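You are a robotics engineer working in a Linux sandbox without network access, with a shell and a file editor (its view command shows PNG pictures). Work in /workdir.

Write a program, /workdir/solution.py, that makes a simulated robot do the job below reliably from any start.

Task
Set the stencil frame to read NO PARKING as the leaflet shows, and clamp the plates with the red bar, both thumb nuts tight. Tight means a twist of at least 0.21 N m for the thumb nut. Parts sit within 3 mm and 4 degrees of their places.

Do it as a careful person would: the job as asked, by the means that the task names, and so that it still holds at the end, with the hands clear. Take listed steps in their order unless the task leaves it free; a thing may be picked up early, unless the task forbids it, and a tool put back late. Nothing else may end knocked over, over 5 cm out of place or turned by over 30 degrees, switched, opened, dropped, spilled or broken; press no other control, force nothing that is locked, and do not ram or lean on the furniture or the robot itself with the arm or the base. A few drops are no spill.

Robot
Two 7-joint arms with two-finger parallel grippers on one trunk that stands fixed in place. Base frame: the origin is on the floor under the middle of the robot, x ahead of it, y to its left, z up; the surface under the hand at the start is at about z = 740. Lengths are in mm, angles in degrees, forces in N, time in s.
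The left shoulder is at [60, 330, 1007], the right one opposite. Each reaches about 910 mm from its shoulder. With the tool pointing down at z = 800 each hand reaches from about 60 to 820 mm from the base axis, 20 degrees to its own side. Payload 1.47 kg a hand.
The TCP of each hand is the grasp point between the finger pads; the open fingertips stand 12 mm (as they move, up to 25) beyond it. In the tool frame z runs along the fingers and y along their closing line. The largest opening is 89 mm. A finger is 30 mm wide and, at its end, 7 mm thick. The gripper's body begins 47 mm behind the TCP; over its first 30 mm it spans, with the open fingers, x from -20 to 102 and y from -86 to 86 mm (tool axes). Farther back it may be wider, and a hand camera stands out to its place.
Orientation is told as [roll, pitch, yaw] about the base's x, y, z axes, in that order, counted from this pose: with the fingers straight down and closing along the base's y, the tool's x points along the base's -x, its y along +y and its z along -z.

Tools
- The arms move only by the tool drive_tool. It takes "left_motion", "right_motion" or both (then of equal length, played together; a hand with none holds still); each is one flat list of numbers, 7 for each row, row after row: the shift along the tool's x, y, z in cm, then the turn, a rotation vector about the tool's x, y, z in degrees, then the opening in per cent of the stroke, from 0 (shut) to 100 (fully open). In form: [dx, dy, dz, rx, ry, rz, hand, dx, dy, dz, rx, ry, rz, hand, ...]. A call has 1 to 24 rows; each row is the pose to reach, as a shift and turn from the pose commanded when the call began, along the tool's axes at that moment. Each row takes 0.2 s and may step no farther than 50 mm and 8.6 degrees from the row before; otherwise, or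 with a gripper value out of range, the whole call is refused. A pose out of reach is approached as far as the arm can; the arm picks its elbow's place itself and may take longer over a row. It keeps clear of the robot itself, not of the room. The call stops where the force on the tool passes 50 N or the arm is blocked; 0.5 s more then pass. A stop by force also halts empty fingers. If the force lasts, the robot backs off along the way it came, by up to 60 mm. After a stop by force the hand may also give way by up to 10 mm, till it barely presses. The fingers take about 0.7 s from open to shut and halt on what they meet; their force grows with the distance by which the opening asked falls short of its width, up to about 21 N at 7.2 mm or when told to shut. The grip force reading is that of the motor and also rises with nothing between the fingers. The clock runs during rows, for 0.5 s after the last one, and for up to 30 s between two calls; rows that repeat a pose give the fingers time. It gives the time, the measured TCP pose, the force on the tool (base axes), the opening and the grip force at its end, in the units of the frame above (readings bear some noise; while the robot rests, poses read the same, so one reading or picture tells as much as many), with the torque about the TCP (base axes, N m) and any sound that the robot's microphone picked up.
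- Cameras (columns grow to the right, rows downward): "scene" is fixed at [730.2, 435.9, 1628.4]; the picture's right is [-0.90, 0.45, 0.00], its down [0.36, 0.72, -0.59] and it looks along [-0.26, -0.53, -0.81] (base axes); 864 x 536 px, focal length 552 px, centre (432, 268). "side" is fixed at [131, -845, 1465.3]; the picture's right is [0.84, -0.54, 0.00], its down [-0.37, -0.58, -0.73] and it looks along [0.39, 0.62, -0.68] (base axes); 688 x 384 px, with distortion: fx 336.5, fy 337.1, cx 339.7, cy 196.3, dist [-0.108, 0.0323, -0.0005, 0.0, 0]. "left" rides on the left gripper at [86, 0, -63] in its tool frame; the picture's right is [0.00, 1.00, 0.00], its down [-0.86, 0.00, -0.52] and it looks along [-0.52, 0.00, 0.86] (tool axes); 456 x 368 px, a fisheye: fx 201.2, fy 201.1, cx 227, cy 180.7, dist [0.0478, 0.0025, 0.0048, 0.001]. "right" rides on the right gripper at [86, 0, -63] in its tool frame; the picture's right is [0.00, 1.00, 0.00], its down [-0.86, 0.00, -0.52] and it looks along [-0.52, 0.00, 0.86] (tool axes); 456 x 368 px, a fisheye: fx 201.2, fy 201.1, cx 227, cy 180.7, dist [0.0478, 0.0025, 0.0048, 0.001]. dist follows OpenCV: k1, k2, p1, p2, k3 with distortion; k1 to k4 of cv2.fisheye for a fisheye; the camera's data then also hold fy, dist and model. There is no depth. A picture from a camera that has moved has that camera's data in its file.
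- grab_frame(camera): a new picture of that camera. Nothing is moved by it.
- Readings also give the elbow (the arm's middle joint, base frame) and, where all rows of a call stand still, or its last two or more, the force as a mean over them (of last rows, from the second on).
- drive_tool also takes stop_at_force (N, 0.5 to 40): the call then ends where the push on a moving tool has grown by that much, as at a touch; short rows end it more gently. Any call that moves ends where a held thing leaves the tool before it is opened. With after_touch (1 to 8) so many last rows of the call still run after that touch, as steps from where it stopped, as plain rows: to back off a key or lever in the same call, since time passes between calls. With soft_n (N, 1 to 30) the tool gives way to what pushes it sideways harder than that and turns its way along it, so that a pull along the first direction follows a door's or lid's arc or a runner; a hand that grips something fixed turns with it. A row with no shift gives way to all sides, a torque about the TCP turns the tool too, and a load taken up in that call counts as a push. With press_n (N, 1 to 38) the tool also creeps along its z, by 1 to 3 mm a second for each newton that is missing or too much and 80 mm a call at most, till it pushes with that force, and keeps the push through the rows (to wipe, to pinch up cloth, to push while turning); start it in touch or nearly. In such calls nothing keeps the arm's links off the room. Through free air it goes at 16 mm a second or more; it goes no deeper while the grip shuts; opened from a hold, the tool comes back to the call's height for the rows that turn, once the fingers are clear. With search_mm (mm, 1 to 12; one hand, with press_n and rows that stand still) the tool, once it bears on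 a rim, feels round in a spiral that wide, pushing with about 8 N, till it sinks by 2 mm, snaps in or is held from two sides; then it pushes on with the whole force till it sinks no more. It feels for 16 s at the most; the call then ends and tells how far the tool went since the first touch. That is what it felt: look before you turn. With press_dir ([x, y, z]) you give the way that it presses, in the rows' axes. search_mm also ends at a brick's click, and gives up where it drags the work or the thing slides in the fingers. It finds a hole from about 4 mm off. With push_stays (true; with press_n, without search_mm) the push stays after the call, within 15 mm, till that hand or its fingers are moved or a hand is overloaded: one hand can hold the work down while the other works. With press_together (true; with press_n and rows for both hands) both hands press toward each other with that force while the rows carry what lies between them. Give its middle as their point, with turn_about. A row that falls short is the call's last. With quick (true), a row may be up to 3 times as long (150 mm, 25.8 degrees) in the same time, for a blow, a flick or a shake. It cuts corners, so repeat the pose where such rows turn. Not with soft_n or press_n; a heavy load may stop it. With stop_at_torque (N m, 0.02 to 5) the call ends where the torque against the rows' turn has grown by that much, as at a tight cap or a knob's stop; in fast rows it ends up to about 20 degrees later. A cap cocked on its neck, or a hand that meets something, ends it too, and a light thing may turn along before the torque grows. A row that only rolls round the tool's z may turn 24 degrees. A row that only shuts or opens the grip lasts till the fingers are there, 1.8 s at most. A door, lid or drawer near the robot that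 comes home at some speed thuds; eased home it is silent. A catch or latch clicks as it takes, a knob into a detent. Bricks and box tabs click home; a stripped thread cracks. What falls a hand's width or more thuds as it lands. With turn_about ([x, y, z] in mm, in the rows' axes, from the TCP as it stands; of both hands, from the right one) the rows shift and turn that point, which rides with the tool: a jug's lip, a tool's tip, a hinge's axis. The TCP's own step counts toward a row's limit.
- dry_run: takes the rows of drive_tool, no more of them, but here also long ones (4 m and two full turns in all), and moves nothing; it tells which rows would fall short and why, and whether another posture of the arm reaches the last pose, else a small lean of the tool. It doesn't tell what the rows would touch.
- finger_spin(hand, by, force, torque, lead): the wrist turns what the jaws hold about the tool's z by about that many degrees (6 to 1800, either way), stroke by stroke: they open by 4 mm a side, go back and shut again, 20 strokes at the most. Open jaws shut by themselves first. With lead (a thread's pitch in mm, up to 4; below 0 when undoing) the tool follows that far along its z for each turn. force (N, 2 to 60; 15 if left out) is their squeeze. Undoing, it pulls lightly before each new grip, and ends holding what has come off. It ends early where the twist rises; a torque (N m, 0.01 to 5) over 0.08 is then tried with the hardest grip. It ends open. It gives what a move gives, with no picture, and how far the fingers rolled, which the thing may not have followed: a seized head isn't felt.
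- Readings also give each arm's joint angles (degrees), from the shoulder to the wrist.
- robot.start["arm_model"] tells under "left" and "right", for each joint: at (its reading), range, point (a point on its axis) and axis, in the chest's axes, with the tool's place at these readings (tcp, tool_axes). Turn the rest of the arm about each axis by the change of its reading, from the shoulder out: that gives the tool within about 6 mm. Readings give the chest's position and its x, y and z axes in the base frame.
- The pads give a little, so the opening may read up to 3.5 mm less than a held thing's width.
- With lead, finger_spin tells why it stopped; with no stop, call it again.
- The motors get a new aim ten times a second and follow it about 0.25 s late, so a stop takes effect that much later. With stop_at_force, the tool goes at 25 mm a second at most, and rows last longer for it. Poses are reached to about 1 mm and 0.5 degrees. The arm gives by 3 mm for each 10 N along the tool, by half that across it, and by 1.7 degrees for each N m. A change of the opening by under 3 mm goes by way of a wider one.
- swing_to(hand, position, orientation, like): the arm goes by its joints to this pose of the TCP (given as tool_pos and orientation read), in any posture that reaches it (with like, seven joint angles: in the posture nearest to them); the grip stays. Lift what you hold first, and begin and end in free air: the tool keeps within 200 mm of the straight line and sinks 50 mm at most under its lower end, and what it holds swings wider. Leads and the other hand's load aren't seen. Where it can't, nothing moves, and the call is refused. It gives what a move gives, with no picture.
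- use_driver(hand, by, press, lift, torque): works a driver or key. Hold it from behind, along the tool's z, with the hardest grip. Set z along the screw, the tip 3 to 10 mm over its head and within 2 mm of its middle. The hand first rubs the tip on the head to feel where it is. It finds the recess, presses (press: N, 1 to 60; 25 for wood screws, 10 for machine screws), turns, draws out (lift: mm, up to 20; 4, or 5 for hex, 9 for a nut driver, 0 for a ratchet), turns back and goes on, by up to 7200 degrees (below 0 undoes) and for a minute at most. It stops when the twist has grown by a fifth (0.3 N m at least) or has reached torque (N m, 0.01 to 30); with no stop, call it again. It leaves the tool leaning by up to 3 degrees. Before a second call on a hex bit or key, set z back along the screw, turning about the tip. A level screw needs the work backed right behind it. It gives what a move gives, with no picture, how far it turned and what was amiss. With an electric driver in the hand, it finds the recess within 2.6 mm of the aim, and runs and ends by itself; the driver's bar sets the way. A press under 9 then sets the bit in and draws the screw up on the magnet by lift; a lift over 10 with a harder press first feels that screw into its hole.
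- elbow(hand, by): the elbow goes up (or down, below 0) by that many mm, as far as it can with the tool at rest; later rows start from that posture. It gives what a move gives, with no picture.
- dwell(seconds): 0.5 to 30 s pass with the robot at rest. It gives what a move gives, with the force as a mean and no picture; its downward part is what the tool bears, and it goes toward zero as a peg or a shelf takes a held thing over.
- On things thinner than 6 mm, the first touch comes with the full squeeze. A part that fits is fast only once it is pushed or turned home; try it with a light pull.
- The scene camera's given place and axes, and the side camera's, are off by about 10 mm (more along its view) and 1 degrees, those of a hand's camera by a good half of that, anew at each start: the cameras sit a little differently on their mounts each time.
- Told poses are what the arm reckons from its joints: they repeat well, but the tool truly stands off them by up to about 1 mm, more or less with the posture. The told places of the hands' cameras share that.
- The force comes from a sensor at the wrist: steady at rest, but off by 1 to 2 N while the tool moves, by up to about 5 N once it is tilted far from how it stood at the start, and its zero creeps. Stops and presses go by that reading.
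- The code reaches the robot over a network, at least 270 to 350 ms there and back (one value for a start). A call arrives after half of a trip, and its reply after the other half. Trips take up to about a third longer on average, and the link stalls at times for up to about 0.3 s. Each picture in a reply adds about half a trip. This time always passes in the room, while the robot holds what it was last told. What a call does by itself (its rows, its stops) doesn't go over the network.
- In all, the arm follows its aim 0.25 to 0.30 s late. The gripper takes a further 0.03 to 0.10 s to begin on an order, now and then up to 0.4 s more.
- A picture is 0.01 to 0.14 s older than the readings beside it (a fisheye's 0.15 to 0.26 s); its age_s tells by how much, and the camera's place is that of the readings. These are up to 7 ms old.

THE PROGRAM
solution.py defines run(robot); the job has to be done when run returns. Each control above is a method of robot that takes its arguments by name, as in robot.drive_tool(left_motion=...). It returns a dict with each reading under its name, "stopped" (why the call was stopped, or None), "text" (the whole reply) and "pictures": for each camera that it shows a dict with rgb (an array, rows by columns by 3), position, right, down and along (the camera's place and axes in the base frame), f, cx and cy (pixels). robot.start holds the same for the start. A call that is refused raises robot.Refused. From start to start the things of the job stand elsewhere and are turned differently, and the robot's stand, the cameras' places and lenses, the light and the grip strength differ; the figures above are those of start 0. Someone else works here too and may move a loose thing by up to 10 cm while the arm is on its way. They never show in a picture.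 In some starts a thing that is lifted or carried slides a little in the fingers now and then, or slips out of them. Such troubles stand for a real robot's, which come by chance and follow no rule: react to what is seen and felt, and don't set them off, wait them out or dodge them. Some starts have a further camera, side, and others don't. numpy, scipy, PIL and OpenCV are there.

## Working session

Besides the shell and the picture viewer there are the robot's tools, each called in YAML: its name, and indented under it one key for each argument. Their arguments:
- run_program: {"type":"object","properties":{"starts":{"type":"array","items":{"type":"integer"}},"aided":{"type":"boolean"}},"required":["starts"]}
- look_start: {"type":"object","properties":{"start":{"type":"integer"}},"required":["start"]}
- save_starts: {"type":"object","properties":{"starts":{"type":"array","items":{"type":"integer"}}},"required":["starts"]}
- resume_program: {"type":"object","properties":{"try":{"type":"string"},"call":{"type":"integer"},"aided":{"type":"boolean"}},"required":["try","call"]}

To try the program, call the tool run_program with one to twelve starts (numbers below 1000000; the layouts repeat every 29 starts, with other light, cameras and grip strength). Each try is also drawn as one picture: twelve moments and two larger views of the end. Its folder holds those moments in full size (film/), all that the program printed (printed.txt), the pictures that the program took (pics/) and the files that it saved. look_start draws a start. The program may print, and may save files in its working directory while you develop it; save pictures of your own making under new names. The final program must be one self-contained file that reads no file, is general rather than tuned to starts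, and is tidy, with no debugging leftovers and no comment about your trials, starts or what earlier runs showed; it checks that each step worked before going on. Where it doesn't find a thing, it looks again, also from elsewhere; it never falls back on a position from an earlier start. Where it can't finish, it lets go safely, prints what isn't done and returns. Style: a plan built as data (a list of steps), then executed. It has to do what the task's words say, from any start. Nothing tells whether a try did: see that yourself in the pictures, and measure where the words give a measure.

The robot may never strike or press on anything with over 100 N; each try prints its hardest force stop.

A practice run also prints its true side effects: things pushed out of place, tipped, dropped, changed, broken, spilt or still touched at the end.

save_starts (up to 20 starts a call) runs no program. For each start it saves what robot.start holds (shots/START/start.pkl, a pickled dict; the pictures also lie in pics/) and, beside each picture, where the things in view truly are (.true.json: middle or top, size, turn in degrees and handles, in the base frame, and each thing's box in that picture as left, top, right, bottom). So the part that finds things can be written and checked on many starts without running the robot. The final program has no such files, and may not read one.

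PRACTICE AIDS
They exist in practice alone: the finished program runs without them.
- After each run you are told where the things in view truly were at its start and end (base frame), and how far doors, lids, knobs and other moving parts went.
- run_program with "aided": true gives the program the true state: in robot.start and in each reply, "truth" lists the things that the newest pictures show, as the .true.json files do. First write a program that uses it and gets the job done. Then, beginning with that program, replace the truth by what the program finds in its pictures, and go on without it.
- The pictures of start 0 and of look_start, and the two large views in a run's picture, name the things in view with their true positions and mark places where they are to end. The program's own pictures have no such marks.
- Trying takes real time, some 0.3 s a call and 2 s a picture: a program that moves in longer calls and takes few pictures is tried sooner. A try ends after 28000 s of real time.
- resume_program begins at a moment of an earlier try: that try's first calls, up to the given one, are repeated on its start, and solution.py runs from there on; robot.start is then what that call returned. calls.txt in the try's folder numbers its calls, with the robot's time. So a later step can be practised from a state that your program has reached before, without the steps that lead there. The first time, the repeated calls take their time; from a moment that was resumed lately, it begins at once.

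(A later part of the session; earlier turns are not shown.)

run_program:
  starts: [58026,58019,58001,58003,58006,58008,58010,58013,58015,58021,58024,58028]

```text
start 58026: the program ran to its end; ended at 878 s after 275 calls; force stops 0; side effects: none; picture: runs/047_start58026/film.png
truly, at the start (base frame, mm): stencil frame middle [423.0, -118.0, 758.0], turned -89.0 degrees; letter n plate middle [502.0, 336.0, 750.0], turned -101.0 degrees; letter o plate middle [591.0, -242.0, 750.0], turned -105.0 degrees; blank plate middle [567.0, 59.0, 750.0], turned -29.0 degrees; letter p plate middle [375.0, 292.0, 750.0], turned 22.0 degrees; letter a plate middle [593.0, -333.0, 750.0], turned 116.0 degrees; letter r plate middle [548.0, 219.0, 750.0], turned -119.0 degrees; letter k plate middle [553.0, -51.0, 750.0], turned -95.0 degrees; letter i plate middle [579.0, -521.0, 750.0], turned 78.0 degrees; letter n plate middle [282.0, -432.0, 750.0], turned -152.0 degrees; letter g plate middle [573.0, -142.0, 750.0], turned -171.0 degrees; clamp bar middle [320.0, -71.0, 748.0], turned -91.0 degrees; thumb nut middle [279.0, 276.0, 749.0], turned 48.0 degrees; thumb nut middle [268.0, -245.0, 749.0], turned 19.0 degrees; leaflet middle [782.0, -41.0, 873.0], turned -92.0 degrees
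truly, at the end (base frame, mm): stencil frame middle [423.0, -117.0, 758.0], turned -89.0 degrees; letter n plate middle [421.0, 112.0, 755.0], turned -89.0 degrees; letter o plate middle [421.0, 62.0, 755.0], turned -89.0 degrees; blank plate middle [422.0, 11.0, 755.0], turned -89.0 degrees; letter p plate middle [423.0, -40.0, 755.0], turned -90.0 degrees; letter a plate middle [423.0, -91.0, 755.0], turned -89.0 degrees; letter r plate middle [424.0, -142.0, 755.0], turned -89.0 degrees; letter k plate middle [424.0, -193.0, 755.0], turned -89.0 degrees; letter i plate middle [425.0, -244.0, 755.0], turned -90.0 degrees; letter n plate middle [425.0, -295.0, 755.0], turned -89.0 degrees; letter g plate middle [426.0, -346.0, 755.0], turned -89.0 degrees; clamp bar middle [389.0, -117.0, 755.0], turned -89.0 degrees; thumb nut middle [386.0, 154.0, 772.0], turned -96.0 degrees; thumb nut middle [392.0, -388.0, 772.0], turned -86.0 degrees
The frame reads NO PARKING and is clamped.

start 58019: the program ran to its end; ended at 466 s after 185 calls; force stops 0; side effects: none; picture: runs/047_start58019/film.png
truly, at the start (base frame, mm): stencil frame middle [551.0, -25.0, 758.0], turned -91.0 degrees; letter n plate middle [716.0, 386.0, 750.0], turned -101.0 degrees; letter o plate middle [672.0, -121.0, 750.0], turned -92.0 degrees; blank plate middle [715.0, 286.0, 750.0], turned -157.0 degrees; letter p plate middle [469.0, 338.0, 750.0], turned 61.0 degrees; letter a plate middle [684.0, -227.0, 750.0], turned -58.0 degrees; letter r plate middle [545.0, 500.0, 750.0], turned -70.0 degrees; letter k plate middle [730.0, 47.0, 750.0], turned -73.0 degrees; letter i plate middle [542.0, -413.0, 750.0], turned 44.0 degrees; letter n plate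 middle [756.0, -381.0, 750.0], turned -12.0 degrees; letter g plate middle [719.0, -44.0, 750.0], turned -103.0 degrees; clamp bar middle [441.0, -19.0, 748.0], turned -90.0 degrees; thumb nut middle [611.0, 340.0, 749.0], turned 146.0 degrees; thumb nut middle [386.0, -290.0, 749.0], turned -27.0 degrees
truly, at the end (base frame, mm): stencil frame middle [551.0, -25.0, 758.0], turned -91.0 degrees; letter n plate middle [687.0, 327.0, 752.0], turned -116.0 degrees; letter o plate middle [555.0, 153.0, 755.0], turned -92.0 degrees; blank plate middle [715.0, 286.0, 750.0], turned -157.0 degrees; letter p plate middle [469.0, 338.0, 750.0], turned 61.0 degrees; letter a plate middle [684.0, -227.0, 750.0], turned -58.0 degrees; letter r plate middle [545.0, 500.0, 750.0], turned -70.0 degrees; letter k plate middle [730.0, 47.0, 750.0], turned -73.0 degrees; letter i plate middle [542.0, -413.0, 750.0], turned 44.0 degrees; letter n plate middle [557.0, 204.0, 755.0], turned -92.0 degrees; letter g plate middle [719.0, -44.0, 750.0], turned -103.0 degrees; clamp bar middle [441.0, -19.0, 748.0], turned -90.0 degrees; thumb nut middle [611.0, 340.0, 749.0], turned 146.0 degrees; thumb nut middle [386.0, -290.0, 749.0], turned -27.0 degrees; leaflet middle [895.0, -27.0, 873.0], turned -89.0 degrees; line paint can middle [1038.0, 520.0, 855.0], turned -70.0 degrees
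set plate 1, 'N': the move was stopped: stopped in row 7 (left hand): the held thing left the tool; the commanded pose is now the measured one
set plate 1, 'N': the part does not lie where it was seen
set plate 1, 'N': the part does not lie where it was seen
set plate 1, 'N': the part does not lie where it was seen
set plate 1, 'N': the plate does not lie in its pocket
set plate 3, ' ': the part does not lie where it was seen
set plate 3, ' ': the part does not lie where it was seen
set plate 3, ' ': the part does not lie where it was seen
set plate 3, ' ': the part does not lie where it was seen
set plate 3, ' ': the part does not lie where it was seen
set plate 3, ' ': the part does not lie where it was seen
set plate 3, ' ': the part does not lie where it was seen
set plate 3, ' ': the part does not lie where it was seen
set plate 3, ' ': the part does not lie where it was seen
set plate 3, ' ': the part does not lie where it was seen
set plate 3, ' ': the part does not lie where it was seen
set plate 3, ' ': the part does not lie where it was seen
set plate 3, ' ': the part does not lie where it was seen
set plate 3, ' ': the part does not lie where it was seen
set plate 3, ' ': the part does not lie where it was seen
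set plate 3, ' ': the part does not lie where it was seen
set plate 3, ' ': the part does not lie where it was seen
set plate 3, ' ': the part does not lie where it was seen
set plate 3, ' ': the part does not lie where it was seen
set plate 3, ' ': the part does not lie where it was seen
Not done: set plate 3, ' '; set plate 4, 'P'; set plate 5, 'A'; set plate 6, 'R'; set plate 7, 'K'; set plate 8, 'I'; set plate 9, 'N'; set plate 10, 'G'; check the text; lay the bar over the studs; set the first nut on its stud; run the first nut down; set the second nut on its stud; run the second nut down; tighten the first nut; tighten the second nut; check that the first nut is still tight; check that the second nut is still tight; take the hands away

start 58001: the program ran to its end; ended at 909 s after 284 calls; force stops 0; side effects: none; picture: runs/047_start58001/film.png
truly, at the start (base frame, mm): stencil frame middle [523.0, -93.0, 758.0], turned -91.0 degrees; letter n plate middle [710.0, 159.0, 750.0], turned -59.0 degrees; letter o plate middle [655.0, -238.0, 750.0], turned -76.0 degrees; blank plate middle [663.0, 45.0, 750.0], turned -100.0 degrees; letter p plate middle [514.0, 268.0, 750.0], turned -91.0 degrees; letter a plate middle [708.0, -356.0, 750.0], turned -99.0 degrees; letter r plate middle [692.0, 289.0, 750.0], turned 98.0 degrees; letter k plate middle [644.0, -44.0, 750.0], turned -85.0 degrees; letter i plate middle [417.0, -446.0, 750.0], turned -77.0 degrees; letter n plate middle [643.0, -516.0, 750.0], turned 134.0 degrees; letter g plate middle [668.0, -137.0, 750.0], turned -13.0 degrees; clamp bar middle [413.0, -13.0, 748.0], turned -95.0 degrees; thumb nut middle [328.0, -72.0, 749.0], turned -119.0 degrees; thumb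 nut middle [436.0, -530.0, 749.0], turned -41.0 degrees; leaflet middle [879.0, -155.0, 873.0], turned -87.0 degrees
truly, at the end (base frame, mm): stencil frame middle [521.0, -93.0, 758.0], turned -91.0 degrees; letter n plate middle [525.0, 136.0, 755.0], turned -91.0 degrees; letter o plate middle [523.0, 85.0, 755.0], turned -91.0 degrees; blank plate middle [523.0, 35.0, 755.0], turned -91.0 degrees; letter p plate middle [522.0, -17.0, 755.0], turned -91.0 degrees; letter a plate middle [521.0, -68.0, 755.0], turned -91.0 degrees; letter r plate middle [521.0, -119.0, 755.0], turned -91.0 degrees; letter k plate middle [520.0, -169.0, 755.0], turned -91.0 degrees; letter i plate middle [519.0, -220.0, 755.0], turned -91.0 degrees; letter n plate middle [518.0, -271.0, 755.0], turned -91.0 degrees; letter g plate middle [517.0, -323.0, 755.0], turned -91.0 degrees; clamp bar middle [487.0, -93.0, 755.0], turned -91.0 degrees; thumb nut middle [491.0, 178.0, 772.0], turned -146.0 degrees; thumb nut middle [482.0, -364.0, 772.0], turned 71.0 degrees
The frame reads NO PARKING and is clamped.

start 58003: the program ran to its end; ended at 868 s after 277 calls; force stops 0; side effects: none; picture: runs/047_start58003/film.png
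truly, at the start (base frame, mm): stencil frame middle [456.0, -68.0, 758.0], turned -91.0 degrees; letter n plate middle [728.0, 154.0, 750.0], turned -15.0 degrees; letter o plate middle [628.0, -27.0, 750.0], turned -127.0 degrees; blank plate middle [287.0, 64.0, 750.0], turned 3.0 degrees; letter p plate middle [368.0, 413.0, 750.0], turned -140.0 degrees; letter a plate middle [609.0, -263.0, 750.0], turned -98.0 degrees; letter r plate middle [527.0, 320.0, 750.0], turned 164.0 degrees; letter k plate middle [600.0, 111.0, 750.0], turned 18.0 degrees; letter i plate middle [522.0, -421.0, 750.0], turned -85.0 degrees; letter n plate middle [643.0, -381.0, 750.0], turned -89.0 degrees; letter g plate middle [608.0, -134.0, 750.0], turned 123.0 degrees; clamp bar middle [353.0, 4.0, 748.0], turned -88.0 degrees; thumb nut middle [301.0, 245.0, 749.0], turned -147.0 degrees; thumb nut middle [303.0, -446.0, 749.0], turned -46.0 degrees; leaflet middle [823.0, -149.0, 873.0], turned -89.0 degrees
truly, at the end (base frame, mm): stencil frame middle [455.0, -67.0, 758.0], turned -91.0 degrees; letter n plate middle [461.0, 162.0, 755.0], turned -91.0 degrees; letter o plate middle [460.0, 111.0, 755.0], turned -91.0 degrees; blank plate middle [458.0, 60.0, 755.0], turned -92.0 degrees; letter p plate middle [457.0, 9.0, 755.0], turned -91.0 degrees; letter a plate middle [455.0, -41.0, 755.0], turned -91.0 degrees; letter r plate middle [454.0, -93.0, 755.0], turned -91.0 degrees; letter k plate middle [454.0, -144.0, 755.0], turned -92.0 degrees; letter i plate middle [452.0, -195.0, 755.0], turned -91.0 degrees; letter n plate middle [451.0, -246.0, 755.0], turned -91.0 degrees; letter g plate middle [450.0, -297.0, 755.0], turned -91.0 degrees; clamp bar middle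 [422.0, -67.0, 755.0], turned -91.0 degrees; thumb nut middle [428.0, 204.0, 772.0], turned 152.0 degrees; thumb nut middle [415.0, -337.0, 772.0], turned -83.0 degrees
The frame reads NO PARKING and is clamped.

start 58006: the program ran to its end; ended at 954 s after 302 calls; force stops 0; side effects: none; picture: runs/047_start58006/film.png
truly, at the start (base frame, mm): stencil frame middle [514.0, 36.0, 758.0], turned -90.0 degrees; letter n plate middle [635.0, 270.0, 750.0], turned -108.0 degrees; letter o plate middle [655.0, -93.0, 750.0], turned -81.0 degrees; blank plate middle [685.0, 186.0, 750.0], turned -84.0 degrees; letter p plate middle [564.0, 438.0, 750.0], turned -165.0 degrees; letter a plate middle [679.0, -178.0, 750.0], turned -86.0 degrees; letter r plate middle [796.0, 326.0, 750.0], turned -24.0 degrees; letter k plate middle [655.0, 109.0, 750.0], turned -98.0 degrees; letter i plate middle [404.0, -375.0, 750.0], turned -37.0 degrees; letter n plate middle [728.0, -302.0, 750.0], turned 77.0 degrees; letter g plate middle [680.0, 26.0, 750.0], turned 84.0 degrees; clamp bar middle [383.0, 75.0, 748.0], turned -97.0 degrees; thumb nut middle [649.0, 441.0, 749.0], turned -85.0 degrees; thumb nut middle [606.0, -289.0, 749.0], turned 118.0 degrees; leaflet middle [862.0, 29.0, 873.0], turned -85.0 degrees
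truly, at the end (base frame, mm): stencil frame middle [513.0, 35.0, 758.0], turned -90.0 degrees; letter n plate middle [512.0, 265.0, 755.0], turned -90.0 degrees; letter o plate middle [511.0, 213.0, 755.0], turned -90.0 degrees; blank plate middle [512.0, 163.0, 755.0], turned -90.0 degrees; letter p plate middle [513.0, 112.0, 755.0], turned -90.0 degrees; letter a plate middle [513.0, 61.0, 755.0], turned -90.0 degrees; letter r plate middle [513.0, 9.0, 755.0], turned -90.0 degrees; letter k plate middle [513.0, -42.0, 755.0], turned -90.0 degrees; letter i plate middle [513.0, -93.0, 755.0], turned -90.0 degrees; letter n plate middle [513.0, -144.0, 755.0], turned -90.0 degrees; letter g plate middle [514.0, -194.0, 755.0], turned -90.0 degrees; clamp bar middle [479.0, 35.0, 755.0], turned -90.0 degrees; thumb nut middle [478.0, 306.0, 772.0], turned 127.0 degrees; thumb nut middle [479.0, -236.0, 772.0], turned 59.0 degrees
set plate 3, ' ': the part does not lie where it was seen
set plate 3, ' ': the part does not lie where it was seen
The frame reads NO PARKING and is clamped.

start 58008: the program ran to its end; ended at 1014 s after 326 calls; force stops 0; side effects: none; picture: runs/047_start58008/film.png
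truly, at the start (base frame, mm): stencil frame middle [491.0, 16.0, 758.0], turned -89.0 degrees; letter n plate middle [539.0, 458.0, 750.0], turned -29.0 degrees; letter o plate middle [654.0, -144.0, 750.0], turned 97.0 degrees; blank plate middle [668.0, 209.0, 750.0], turned -116.0 degrees; letter p plate middle [511.0, 353.0, 750.0], turned -89.0 degrees; letter a plate middle [722.0, -339.0, 750.0], turned -145.0 degrees; letter r plate middle [655.0, 315.0, 750.0], turned 37.0 degrees; letter k plate middle [617.0, 63.0, 750.0], turned -93.0 degrees; letter i plate middle [485.0, -398.0, 750.0], turned 12.0 degrees; letter n plate middle [629.0, -354.0, 750.0], turned -172.0 degrees; letter g plate middle [633.0, -39.0, 750.0], turned 112.0 degrees; clamp bar middle [329.0, 117.0, 748.0], turned 90.0 degrees; thumb nut middle [384.0, 75.0, 749.0], turned 128.0 degrees; thumb nut middle [650.0, -213.0, 749.0], turned 12.0 degrees
truly, at the end (base frame, mm): stencil frame middle [474.0, 18.0, 758.0], turned -85.0 degrees; letter n plate middle [456.0, 247.0, 755.0], turned -86.0 degrees; letter o plate middle [460.0, 196.0, 755.0], turned -85.0 degrees; blank plate middle [465.0, 145.0, 755.0], turned -85.0 degrees; letter p plate middle [469.0, 94.0, 755.0], turned -85.0 degrees; letter a plate middle [473.0, 43.0, 755.0], turned -86.0 degrees; letter r plate middle [477.0, -8.0, 755.0], turned -86.0 degrees; letter k plate middle [481.0, -59.0, 755.0], turned -85.0 degrees; letter i plate middle [484.0, -110.0, 755.0], turned -85.0 degrees; letter n plate middle [489.0, -160.0, 755.0], turned -86.0 degrees; letter g plate middle [493.0, -212.0, 755.0], turned -85.0 degrees; clamp bar middle [440.0, 15.0, 755.0], turned 95.0 degrees; thumb nut middle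 [419.0, 285.0, 772.0], turned 83.0 degrees; thumb nut middle [462.0, -255.0, 772.0], turned -68.0 degrees
set plate 1, 'N': the part is no longer in the fingers
letting go: the move was stopped: stopped in row 1 (left hand): the held thing left the tool; the commanded pose is now the measured one
set plate 1, 'N': the part does not lie where it was seen
set plate 9, 'N': the move was stopped: stopped in row 12 (right hand): the held thing left the tool; the commanded pose is now the measured one
set plate 9, 'N': the part does not lie where it was seen
The frame reads NO PARKING and is clamped.

start 58010: the program ran to its end; ended at 938 s after 311 calls; force stops 0; side effects: none; picture: runs/047_start58010/film.png
truly, at the start (base frame, mm): stencil frame middle [565.0, -68.0, 758.0], turned -89.0 degrees; letter n plate middle [736.0, 187.0, 750.0], turned -94.0 degrees; letter o plate middle [723.0, -223.0, 750.0], turned 54.0 degrees; blank plate middle [728.0, 106.0, 750.0], turned -94.0 degrees; letter p plate middle [774.0, 325.0, 750.0], turned 143.0 degrees; letter a plate middle [841.0, -387.0, 750.0], turned 22.0 degrees; letter r plate middle [592.0, 325.0, 750.0], turned -168.0 degrees; letter k plate middle [757.0, 1.0, 750.0], turned 175.0 degrees; letter i plate middle [522.0, -448.0, 750.0], turned -105.0 degrees; letter n plate middle [692.0, -349.0, 750.0], turned -88.0 degrees; letter g plate middle [736.0, -104.0, 750.0], turned -90.0 degrees; clamp bar middle [454.0, -56.0, 748.0], turned -93.0 degrees; thumb nut middle [486.0, 270.0, 749.0], turned 32.0 degrees; thumb nut middle [681.0, -411.0, 749.0], turned -129.0 degrees
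truly, at the end (base frame, mm): stencil frame middle [564.0, -68.0, 758.0], turned -89.0 degrees; letter n plate middle [561.0, 162.0, 755.0], turned -89.0 degrees; letter o plate middle [562.0, 111.0, 755.0], turned -89.0 degrees; blank plate middle [562.0, 59.0, 755.0], turned -89.0 degrees; letter p plate middle [564.0, 9.0, 755.0], turned -89.0 degrees; letter a plate middle [565.0, -42.0, 755.0], turned -89.0 degrees; letter r plate middle [565.0, -93.0, 755.0], turned -89.0 degrees; letter k plate middle [566.0, -144.0, 755.0], turned -89.0 degrees; letter i plate middle [567.0, -195.0, 755.0], turned -89.0 degrees; letter n plate middle [568.0, -246.0, 755.0], turned -89.0 degrees; letter g plate middle [568.0, -297.0, 755.0], turned -89.0 degrees; clamp bar middle [531.0, -68.0, 755.0], turned -89.0 degrees; thumb nut middle [526.0, 203.0, 772.0], turned 109.0 degrees; thumb nut middle [535.0, -339.0, 772.0], turned 171.0 degrees
The frame reads NO PARKING and is clamped.

start 58013: the program ran to its end; ended at 915 s after 295 calls; force stops 0; side effects: none; picture: runs/047_start58013/film.png
truly, at the start (base frame, mm): stencil frame middle [413.0, 34.0, 758.0], turned -90.0 degrees; letter n plate middle [570.0, 426.0, 750.0], turned 111.0 degrees; letter o plate middle [543.0, -132.0, 750.0], turned -90.0 degrees; blank plate middle [542.0, 184.0, 750.0], turned -100.0 degrees; letter p plate middle [365.0, 414.0, 750.0], turned 161.0 degrees; letter a plate middle [578.0, -212.0, 750.0], turned -92.0 degrees; letter r plate middle [605.0, 272.0, 750.0], turned 78.0 degrees; letter k plate middle [557.0, 95.0, 750.0], turned -113.0 degrees; letter i plate middle [427.0, -425.0, 750.0], turned -33.0 degrees; letter n plate middle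 [670.0, -299.0, 750.0], turned 65.0 degrees; letter g plate middle [520.0, -42.0, 750.0], turned 18.0 degrees; clamp bar middle [257.0, -148.0, 748.0], turned -91.0 degrees; thumb nut middle [302.0, 294.0, 749.0], turned 67.0 degrees; thumb nut middle [347.0, -419.0, 749.0], turned 87.0 degrees
truly, at the end (base frame, mm): stencil frame middle [412.0, 33.0, 758.0], turned -90.0 degrees; letter n plate middle [414.0, 263.0, 755.0], turned -90.0 degrees; letter o plate middle [413.0, 213.0, 755.0], turned -90.0 degrees; blank plate middle [413.0, 161.0, 755.0], turned -90.0 degrees; letter p plate middle [412.0, 110.0, 755.0], turned -90.0 degrees; letter a plate middle [412.0, 60.0, 755.0], turned -90.0 degrees; letter r plate middle [412.0, 8.0, 755.0], turned -90.0 degrees; letter k plate middle [412.0, -43.0, 755.0], turned -90.0 degrees; letter i plate middle [412.0, -94.0, 755.0], turned -90.0 degrees; letter n plate middle [411.0, -145.0, 755.0], turned -90.0 degrees; letter g plate middle [411.0, -195.0, 755.0], turned -90.0 degrees; clamp bar middle [378.0, 34.0, 755.0], turned -90.0 degrees; thumb nut middle [379.0, 305.0, 772.0], turned -56.0 degrees; thumb nut middle [376.0, -237.0, 772.0], turned 169.0 degrees
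set plate 6, 'R': the move was stopped: stopped in row 2 (left hand): the held thing left the tool; the commanded pose is now the measured one
set plate 10, 'G': the move was stopped: stopped in row 1 (right hand): the held thing left the tool; the commanded pose is now the measured one
The frame reads NO PARKING and is clamped.

start 58015: the program ran to its end; ended at 973 s after 288 calls; force stops 0; side effects: none; picture: runs/047_start58015/film.png
truly, at the start (base frame, mm): stencil frame middle [558.0, -50.0, 758.0], turned -90.0 degrees; letter n plate middle [571.0, 408.0, 750.0], turned -9.0 degrees; letter o plate middle [717.0, -187.0, 750.0], turned -95.0 degrees; blank plate middle [676.0, 111.0, 750.0], turned -76.0 degrees; letter p plate middle [714.0, 385.0, 750.0], turned -146.0 degrees; letter a plate middle [706.0, -282.0, 750.0], turned -24.0 degrees; letter r plate middle [679.0, 217.0, 750.0], turned 19.0 degrees; letter k plate middle [700.0, 7.0, 750.0], turned -69.0 degrees; letter i plate middle [492.0, -440.0, 750.0], turned -114.0 degrees; letter n plate middle [822.0, -384.0, 750.0], turned -30.0 degrees; letter g plate middle [709.0, -96.0, 750.0], turned 53.0 degrees; clamp bar middle [413.0, -14.0, 748.0], turned -85.0 degrees; thumb nut middle [529.0, 323.0, 749.0], turned 97.0 degrees; thumb nut middle [492.0, -534.0, 749.0], turned -45.0 degrees
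truly, at the end (base frame, mm): stencil frame middle [556.0, -50.0, 758.0], turned -90.0 degrees; letter n plate middle [555.0, 179.0, 755.0], turned -89.0 degrees; letter o plate middle [555.0, 129.0, 755.0], turned -89.0 degrees; blank plate middle [555.0, 77.0, 755.0], turned -90.0 degrees; letter p plate middle [555.0, 26.0, 755.0], turned -90.0 degrees; letter a plate middle [556.0, -25.0, 755.0], turned -89.0 degrees; letter r plate middle [557.0, -76.0, 755.0], turned -90.0 degrees; letter k plate middle [557.0, -127.0, 755.0], turned -90.0 degrees; letter i plate middle [557.0, -177.0, 755.0], turned -90.0 degrees; letter n plate middle [557.0, -229.0, 755.0], turned -89.0 degrees; letter g plate middle [558.0, -279.0, 755.0], turned -90.0 degrees; clamp bar middle [523.0, -51.0, 755.0], turned -90.0 degrees; thumb nut middle [520.0, 220.0, 772.0], turned 20.0 degrees; thumb nut middle [524.0, -322.0, 772.0], turned -84.0 degrees
set plate 4, 'P': the fingers closed on nothing
set plate 4, 'P': the part does not lie where it was seen
The frame reads NO PARKING and is clamped.

start 58021: the program ran to its end; ended at 853 s after 282 calls; force stops 0; side effects: none; picture: runs/047_start58021/film.png
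truly, at the start (base frame, mm): stencil frame middle [402.0, -113.0, 758.0], turned -88.0 degrees; letter n plate middle [554.0, 130.0, 750.0], turned -107.0 degrees; letter o plate middle [551.0, -213.0, 750.0], turned -78.0 degrees; blank plate middle [534.0, 33.0, 750.0], turned -77.0 degrees; letter p plate middle [459.0, 347.0, 750.0], turned -114.0 degrees; letter a plate middle [560.0, -312.0, 750.0], turned -93.0 degrees; letter r plate middle [337.0, 254.0, 750.0], turned -108.0 degrees; letter k plate middle [587.0, 242.0, 750.0], turned -119.0 degrees; letter i plate middle [528.0, -494.0, 750.0], turned 133.0 degrees; letter n plate middle [683.0, -338.0, 750.0], turned -56.0 degrees; letter g plate middle [540.0, -94.0, 750.0], turned 111.0 degrees; clamp bar middle [274.0, -118.0, 748.0], turned -96.0 degrees; thumb nut middle [252.0, 229.0, 749.0], turned 121.0 degrees; thumb nut middle [330.0, -460.0, 749.0], turned 150.0 degrees; leaflet middle [725.0, -29.0, 873.0], turned -88.0 degrees
truly, at the end (base frame, mm): stencil frame middle [401.0, -111.0, 758.0], turned -88.0 degrees; letter n plate middle [394.0, 118.0, 755.0], turned -88.0 degrees; letter o plate middle [396.0, 67.0, 755.0], turned -88.0 degrees; blank plate middle [396.0, 16.0, 755.0], turned -88.0 degrees; letter p plate middle [399.0, -35.0, 755.0], turned -88.0 degrees; letter a plate middle [400.0, -86.0, 755.0], turned -88.0 degrees; letter r plate middle [402.0, -137.0, 755.0], turned -88.0 degrees; letter k plate middle [404.0, -188.0, 755.0], turned -88.0 degrees; letter i plate middle [405.0, -239.0, 755.0], turned -88.0 degrees; letter n plate middle [407.0, -290.0, 755.0], turned -88.0 degrees; letter g plate middle [409.0, -341.0, 755.0], turned -88.0 degrees; clamp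 bar middle [368.0, -113.0, 755.0], turned -88.0 degrees; thumb nut middle [358.0, 158.0, 772.0], turned -8.0 degrees; thumb nut middle [376.0, -383.0, 772.0], turned 106.0 degrees
The frame reads NO PARKING and is clamped.

start 58024: the program ran to its end; ended at 977 s after 287 calls; force stops 0; side effects: none; picture: runs/047_start58024/film.png
truly, at the start (base frame, mm): stencil frame middle [383.0, -2.0, 758.0], turned 92.0 degrees; letter n plate middle [592.0, 281.0, 750.0], turned -124.0 degrees; letter o plate middle [575.0, -211.0, 750.0], turned -86.0 degrees; blank plate middle [548.0, 108.0, 750.0], turned -108.0 degrees; letter p plate middle [446.0, 402.0, 750.0], turned -158.0 degrees; letter a plate middle [570.0, -298.0, 750.0], turned -77.0 degrees; letter r plate middle [340.0, 381.0, 750.0], turned 156.0 degrees; letter k plate middle [564.0, 11.0, 750.0], turned -102.0 degrees; letter i plate middle [406.0, -429.0, 750.0], turned 11.0 degrees; letter n plate middle [540.0, -416.0, 750.0], turned 32.0 degrees; letter g plate middle [581.0, -88.0, 750.0], turned 126.0 degrees; clamp bar middle [286.0, 0.0, 748.0], turned -89.0 degrees; thumb nut middle [230.0, 51.0, 749.0], turned 101.0 degrees; thumb nut middle [314.0, -427.0, 749.0], turned -42.0 degrees; leaflet middle [790.0, -43.0, 873.0], turned -79.0 degrees; line paint can middle [888.0, 470.0, 855.0], turned -70.0 degrees
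truly, at the end (base frame, mm): stencil frame middle [382.0, -2.0, 758.0], turned 92.0 degrees; letter n plate middle [376.0, 177.0, 755.0], turned 92.0 degrees; letter o plate middle [387.0, -181.0, 755.0], turned 92.0 degrees; blank plate middle [385.0, -129.0, 755.0], turned 92.0 degrees; letter p plate middle [385.0, -79.0, 755.0], turned 92.0 degrees; letter a plate middle [382.0, -27.0, 755.0], turned 92.0 degrees; letter r plate middle [382.0, 24.0, 755.0], turned 92.0 degrees; letter k plate middle [380.0, 75.0, 755.0], turned 92.0 degrees; letter i plate middle [378.0, 126.0, 755.0], turned 92.0 degrees; letter n plate middle [389.0, -231.0, 755.0], turned 92.0 degrees; letter g plate middle [375.0, 227.0, 755.0], turned 92.0 degrees; clamp bar middle [415.0, 0.0, 755.0], turned -88.0 degrees; thumb nut middle [408.0, 270.0, 772.0], turned 38.0 degrees; thumb nut middle [424.0, -272.0, 772.0], turned -175.0 degrees
The frame reads NO PARKING and is clamped.

start 58028: the program ran to its end; ended at 1029 s after 494 calls; force stops 0; side effects: none; picture: runs/047_start58028/film.png
truly, at the start (base frame, mm): stencil frame middle [517.0, -124.0, 758.0], turned -89.0 degrees; letter n plate middle [644.0, 110.0, 750.0], turned -92.0 degrees; letter o plate middle [647.0, -472.0, 750.0], turned -1.0 degrees; blank plate middle [699.0, -95.0, 750.0], turned -95.0 degrees; letter p plate middle [508.0, 272.0, 750.0], turned 175.0 degrees; letter a plate middle [674.0, -315.0, 750.0], turned 97.0 degrees; letter r plate middle [667.0, 252.0, 750.0], turned -104.0 degrees; letter k plate middle [371.0, -231.0, 750.0], turned 101.0 degrees; letter i plate middle [396.0, -481.0, 750.0], turned -150.0 degrees; letter n plate middle [395.0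, -329.0, 750.0], turned -147.0 degrees; letter g plate middle [647.0, -193.0, 750.0], turned -80.0 degrees; clamp bar middle [369.0, 155.0, 748.0], turned 91.0 degrees; thumb nut middle [422.0, 227.0, 749.0], turned -144.0 degrees; thumb nut middle [512.0, -467.0, 749.0], turned -131.0 degrees; leaflet middle [874.0, -55.0, 873.0], turned -92.0 degrees
truly, at the end (base frame, mm): stencil frame middle [517.0, -124.0, 758.0], turned -89.0 degrees; letter n plate middle [514.0, 105.0, 755.0], turned -89.0 degrees; letter o plate middle [515.0, 54.0, 755.0], turned -89.0 degrees; blank plate middle [515.0, 3.0, 755.0], turned -89.0 degrees; letter p plate middle [516.0, -48.0, 755.0], turned -89.0 degrees; letter a plate middle [517.0, -99.0, 755.0], turned -89.0 degrees; letter r plate middle [518.0, -150.0, 755.0], turned -89.0 degrees; letter k plate middle [519.0, -201.0, 755.0], turned -89.0 degrees; letter i plate middle [519.0, -252.0, 755.0], turned -89.0 degrees; letter n plate middle [520.0, -303.0, 755.0], turned -90.0 degrees; letter g plate middle [521.0, -354.0, 755.0], turned -89.0 degrees; clamp bar middle [412.0, -2.0, 748.0], turned 90.0 degrees; thumb nut middle [441.0, 217.0, 749.0], turned -80.0 degrees; thumb nut middle [512.0, -467.0, 749.0], turned -131.0 degrees
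set plate 1, 'N': the move was stopped: stopped in row 1 (left hand): the held thing left the tool; the commanded pose is now the measured one
set plate 9, 'N': the move was stopped: stopped in row 9 (right hand): the held thing left the tool; the commanded pose is now the measured one
set plate 9, 'N': the part does not lie where it was seen
lay the bar over the studs: the move was stopped: stopped in row 9 (left hand): the held thing left the tool; the commanded pose is now the measured one
lay the bar over the studs: the bar does not lie where it was seen
lay the bar over the studs: the bar is no longer in the fingers
lay the bar over the studs: the move was stopped: stopped in row 1 (right hand): the held thing left the tool; the commanded pose is now the measured one
lay the bar over the studs: the bar is no longer in the fingers
lay the bar over the studs: the bar is no longer in the fingers
lay the bar over the studs: the bar is no longer in the fingers
lay the bar over the studs: the bar is no longer in the fingers
lay the bar over the studs: the bar is no longer in the fingers
lay the bar over the studs: the bar is no longer in the fingers
lay the bar over the studs: the bar is no longer in the fingers
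lay the bar over the studs: the bar is no longer in the fingers
lay the bar over the studs: the bar is no longer in the fingers
lay the bar over the studs: the bar is no longer in the fingers
lay the bar over the studs: the bar is no longer in the fingers
lay the bar over the studs: the bar is no longer in the fingers
lay the bar over the studs: the bar is no longer in the fingers
lay the bar over the studs: the bar is no longer in the fingers
lay the bar over the studs: the bar is no longer in the fingers
lay the bar over the studs: the bar is no longer in the fingers
Not done: lay the bar over the studs; set the first nut on its stud; run the first nut down; set the second nut on its stud; run the second nut down; tighten the first nut; tighten the second nut; check that the first nut is still tight; check that the second nut is still tight; take the hands away
```

```bash
cd /workdir; ls runs/047_start58019/pics/*.png | xargs -n1 basename | tr '\n' ' '; echo; ls runs/047_start58028/pics/*.png | xargs -n1 basename | tr '\n' ' '; cat $(ls runs/047_start58019/pics/*.json | tail -1); ls dev; grep -l "pics" dev/t*.py
```

```text
000_left.png 000_right.png 000_scene.png 000_side.png 003_left.png 004_right.png 009_left.png 011_left.png 014_left.png 016_left.png 020_right.png 023_right.png 025_right.png 028_right.png 031_left.png 041_left.png 043_left.png 046_left.png 049_left.png 052_left.png 055_left.png 059_right.png 066_right.png 076_left.png 082_left.png 089_left.png 091_left.png 093_left.png 096_left.png 098_left.png 104_left.png 110_left.png 114_right.png 121_right.png 127_right.png 131_left.png 133_left.png 135_left.png 138_left.png 140_left.png 142_left.png 145_left.png 147_left.png 149_left.png 151_left.png 154_left.png 156_left.png 158_left.png 160_left.png 163_left.png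 165_left.png 167_left.png 169_left.png 172_left.png 174_left.png 176_left.png 178_left.png 180_left.png 183_left.png 185_left.png 187_left.png 189_left.png 192_left.png 194_left.png 196_left.png 198_left.png 201_left.png 203_left.png 205_left.png 207_left.png 209_left.png 212_left.png 214_left.png 216_left.png 218_left.png 
000_left.png 000_right.png 000_scene.png 000_side.png 003_left.png 005_right.png 010_left.png 013_left.png 015_left.png 018_left.png 022_right.png 025_right.png 027_right.png 030_right.png 033_left.png 042_left.png 048_left.png 056_left.png 059_right.png 067_right.png 074_right.png 076_right.png 082_right.png 089_right.png 093_left.png 099_left.png 106_left.png 110_right.png 117_right.png 123_right.png 127_left.png 133_left.png 139_left.png 143_right.png 150_right.png 156_right.png 158_right.png 164_right.png 171_right.png 173_right.png 181_right.png 183_right.png 186_right.png 189_right.png 191_right.png 196_right.png 203_right.png 205_right.png 210_right.png 217_right.png 219_left.png 222_left.png 226_right.png 228_right.png 230_right.png 232_left.png 243_right.png 245_left.png 249_right.png 251_right.png 253_left.png 258_left.png 259_right.png 268_right.png 270_left.png 281_right.png 283_left.png 288_left.png 289_right.png 298_right.png 300_left.png 305_left.png 306_right.png 315_right.png 317_left.png 322_left.png 323_right.png 332_right.png 334_left.png 339_left.png 340_right.png 349_right.png 351_left.png 356_left.png 357_right.png 366_right.png 368_left.png 373_left.png 374_right.png 383_right.png 385_left.png 390_left.png 391_right.png 399_right.png 401_left.png 407_left.png 408_right.png 416_right.png 418_left.png 423_left.png 424_right.png 433_right.png 435_left.png 440_left.png 441_right.png 450_right.png 452_left.png 457_left.png 458_right.png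 466_right.png 468_left.png 473_left.png 475_right.png 483_right.png 485_left.png 490_left.png 491_right.png 500_right.png 502_left.png 507_left.png 508_right.png 516_right.png 518_left.png 523_left.png 524_right.png 533_right.png 535_left.png 540_left.png 541_right.png {"position": [776.3, 325.5, 971.2], "right": [0.4518, -0.8922, -0.0021], "down": [-0.7603, -0.3862, 0.5222], "along": [-0.4668, -0.2344, -0.8528], "f": 201.2, "cx": 227.0, "cy": 180.7, "fy": 201.1, "dist": [0.0478, 0.0025, 0.0048, 0.001], "model": "fisheye", "age_s": 0.172}base.py
cal.pkl
cam.py
e1.py
e2.py
e3.py
e4.py
ed.py
lg.sh
lv.py
m2.py
m3.py
m4.py
m5.py
m6.py
meas.py
meas2.py
mk.sh
mock.py
prog.py
prog_020.py
reach.py
sn.py
sp.py
st.py
t1.py
t10.py
t11.py
t12.py
t13.py
t14.py
t15.py
t16.py
t17.py
t18.py
t19.py
t2.py
t20.py
t21.py
t22.py
t23.py
t24.py
t25.py
t26.py
t27.py
t28.py
t29.py
t3.py
t30.py
t31.py
t32.py
t33.py
t4.py
t40.py
t41.py
t42.py
t43.py
t44.py
t45.py
t46.py
t47.py
t48.py
t49.py
t5.py
t50.py
t51.out
t51.py
t52.py
t53.py
t54.py
t6.py
t60.py
t7.py
t8.py
t9.py
truth.py
wrap.py
x1.py
x2.py
x3.py
x4.py
x5.py
x6.py
x7.py
x8.py
x9.py
zoom.py
dev/t50.py
dev/truth.py
```

```bash
cd /workdir/dev; cat t50.py; cat > mo.py <<'E'
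import sys,cv2,glob,numpy as np
d=sorted(glob.glob(f'/workdir/runs/{sys.argv[1]}*'))[0]; ims=[]
for n in sys.argv[3:]:
    f=glob.glob(f'{d}/pics/{int(n):03d}_*.png')[0]; im=cv2.imread(f); cv2.putText(im,f.split('/')[-1][:-4],(3,14),0,.5,(0,255,255),1); ims.append(im)
ims+=[0*ims[0]]*(-len(ims)%4); cv2.imwrite(f'/workdir/v/{sys.argv[2]}.png',np.vstack([np.hstack(ims[i:i+4]) for i in range(0,len(ims),4)]))
E
python3 mo.py 047_start58019 a 31 41 46 49 52 55 76 82 131 133 135 138; python3 mo.py 047_start58028 b 230 232 243 245 251 253 258 259 298 300 305 306
```

```text
from lv import *
import json
def views_of(r, opening=88.9):
    out=[]
    for f in sorted(glob.glob(rundir(r)+'/pics/*.png'))[4:]:
        pic=json.load(open(f[:-4]+'.json')); n,name=f.split('/')[-1][:-4].split('_')
        pic['rgb']=cv2.imencode('.png',cv2.imread(f)[...,::-1])[1]
        ax=Rotation.from_matrix(np.c_[pic['right'],pic['down'],pic['along']])
        out.append(dict(pic=pic,name=name,pose=pose(pic['position'],ax.as_rotvec(degrees=True))@inv(CAMERA_MOUNT),opening=opening,mount=CAMERA_MOUNT,n=int(n),fits=[]))
    return out
for r,f0,f1 in (('038_start29026',(423,-118,-89),(423,-117,-89.1)),('038_start381920',(551,-25,-91),(550,-25,-91.4))):
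    L=views_of(r); mounts=[]; V=[]
    for name,es in (('left',L[2:6]),('right',L[6:10])):
        vs=[mk(e) for e in es]; arm=vs[0].arm
        for v in vs: v.arm=arm
        fd=calibrate(arm,vs,on_table(*f0)); print(r,name,fd.support,p6(fd.pose),offset(CAMERA_MOUNT,arm.mount)); mounts.append(arm.mount); V+=vs
    for e in L:
        e['mount']=mounts[e['name']=='right']
        if e['pose'][2,3]<850: e['opening']=42
    pickle.dump(L,open(rundir(r)+'/views.pkl','wb'))
    fr=on_table(*f1); fitted={i:(c,'PLATE',fr@pocket(i)) for i,c in enumerate(TEXT)}; fitted['bar']=('bar','BAR',fr@BAR_SEAT)
    s=dict(frame=fr,leaflet=find_leaflet(V).pose,loose=[],fitted=fitted,mounts=mounts,grips=[42,42],calls=0)
    pickle.dump({0:s},open(rundir(r)+'/states.pkl','wb'))
    print([(i,e['n']) for i,e in enumerate(L)][46:66])
```

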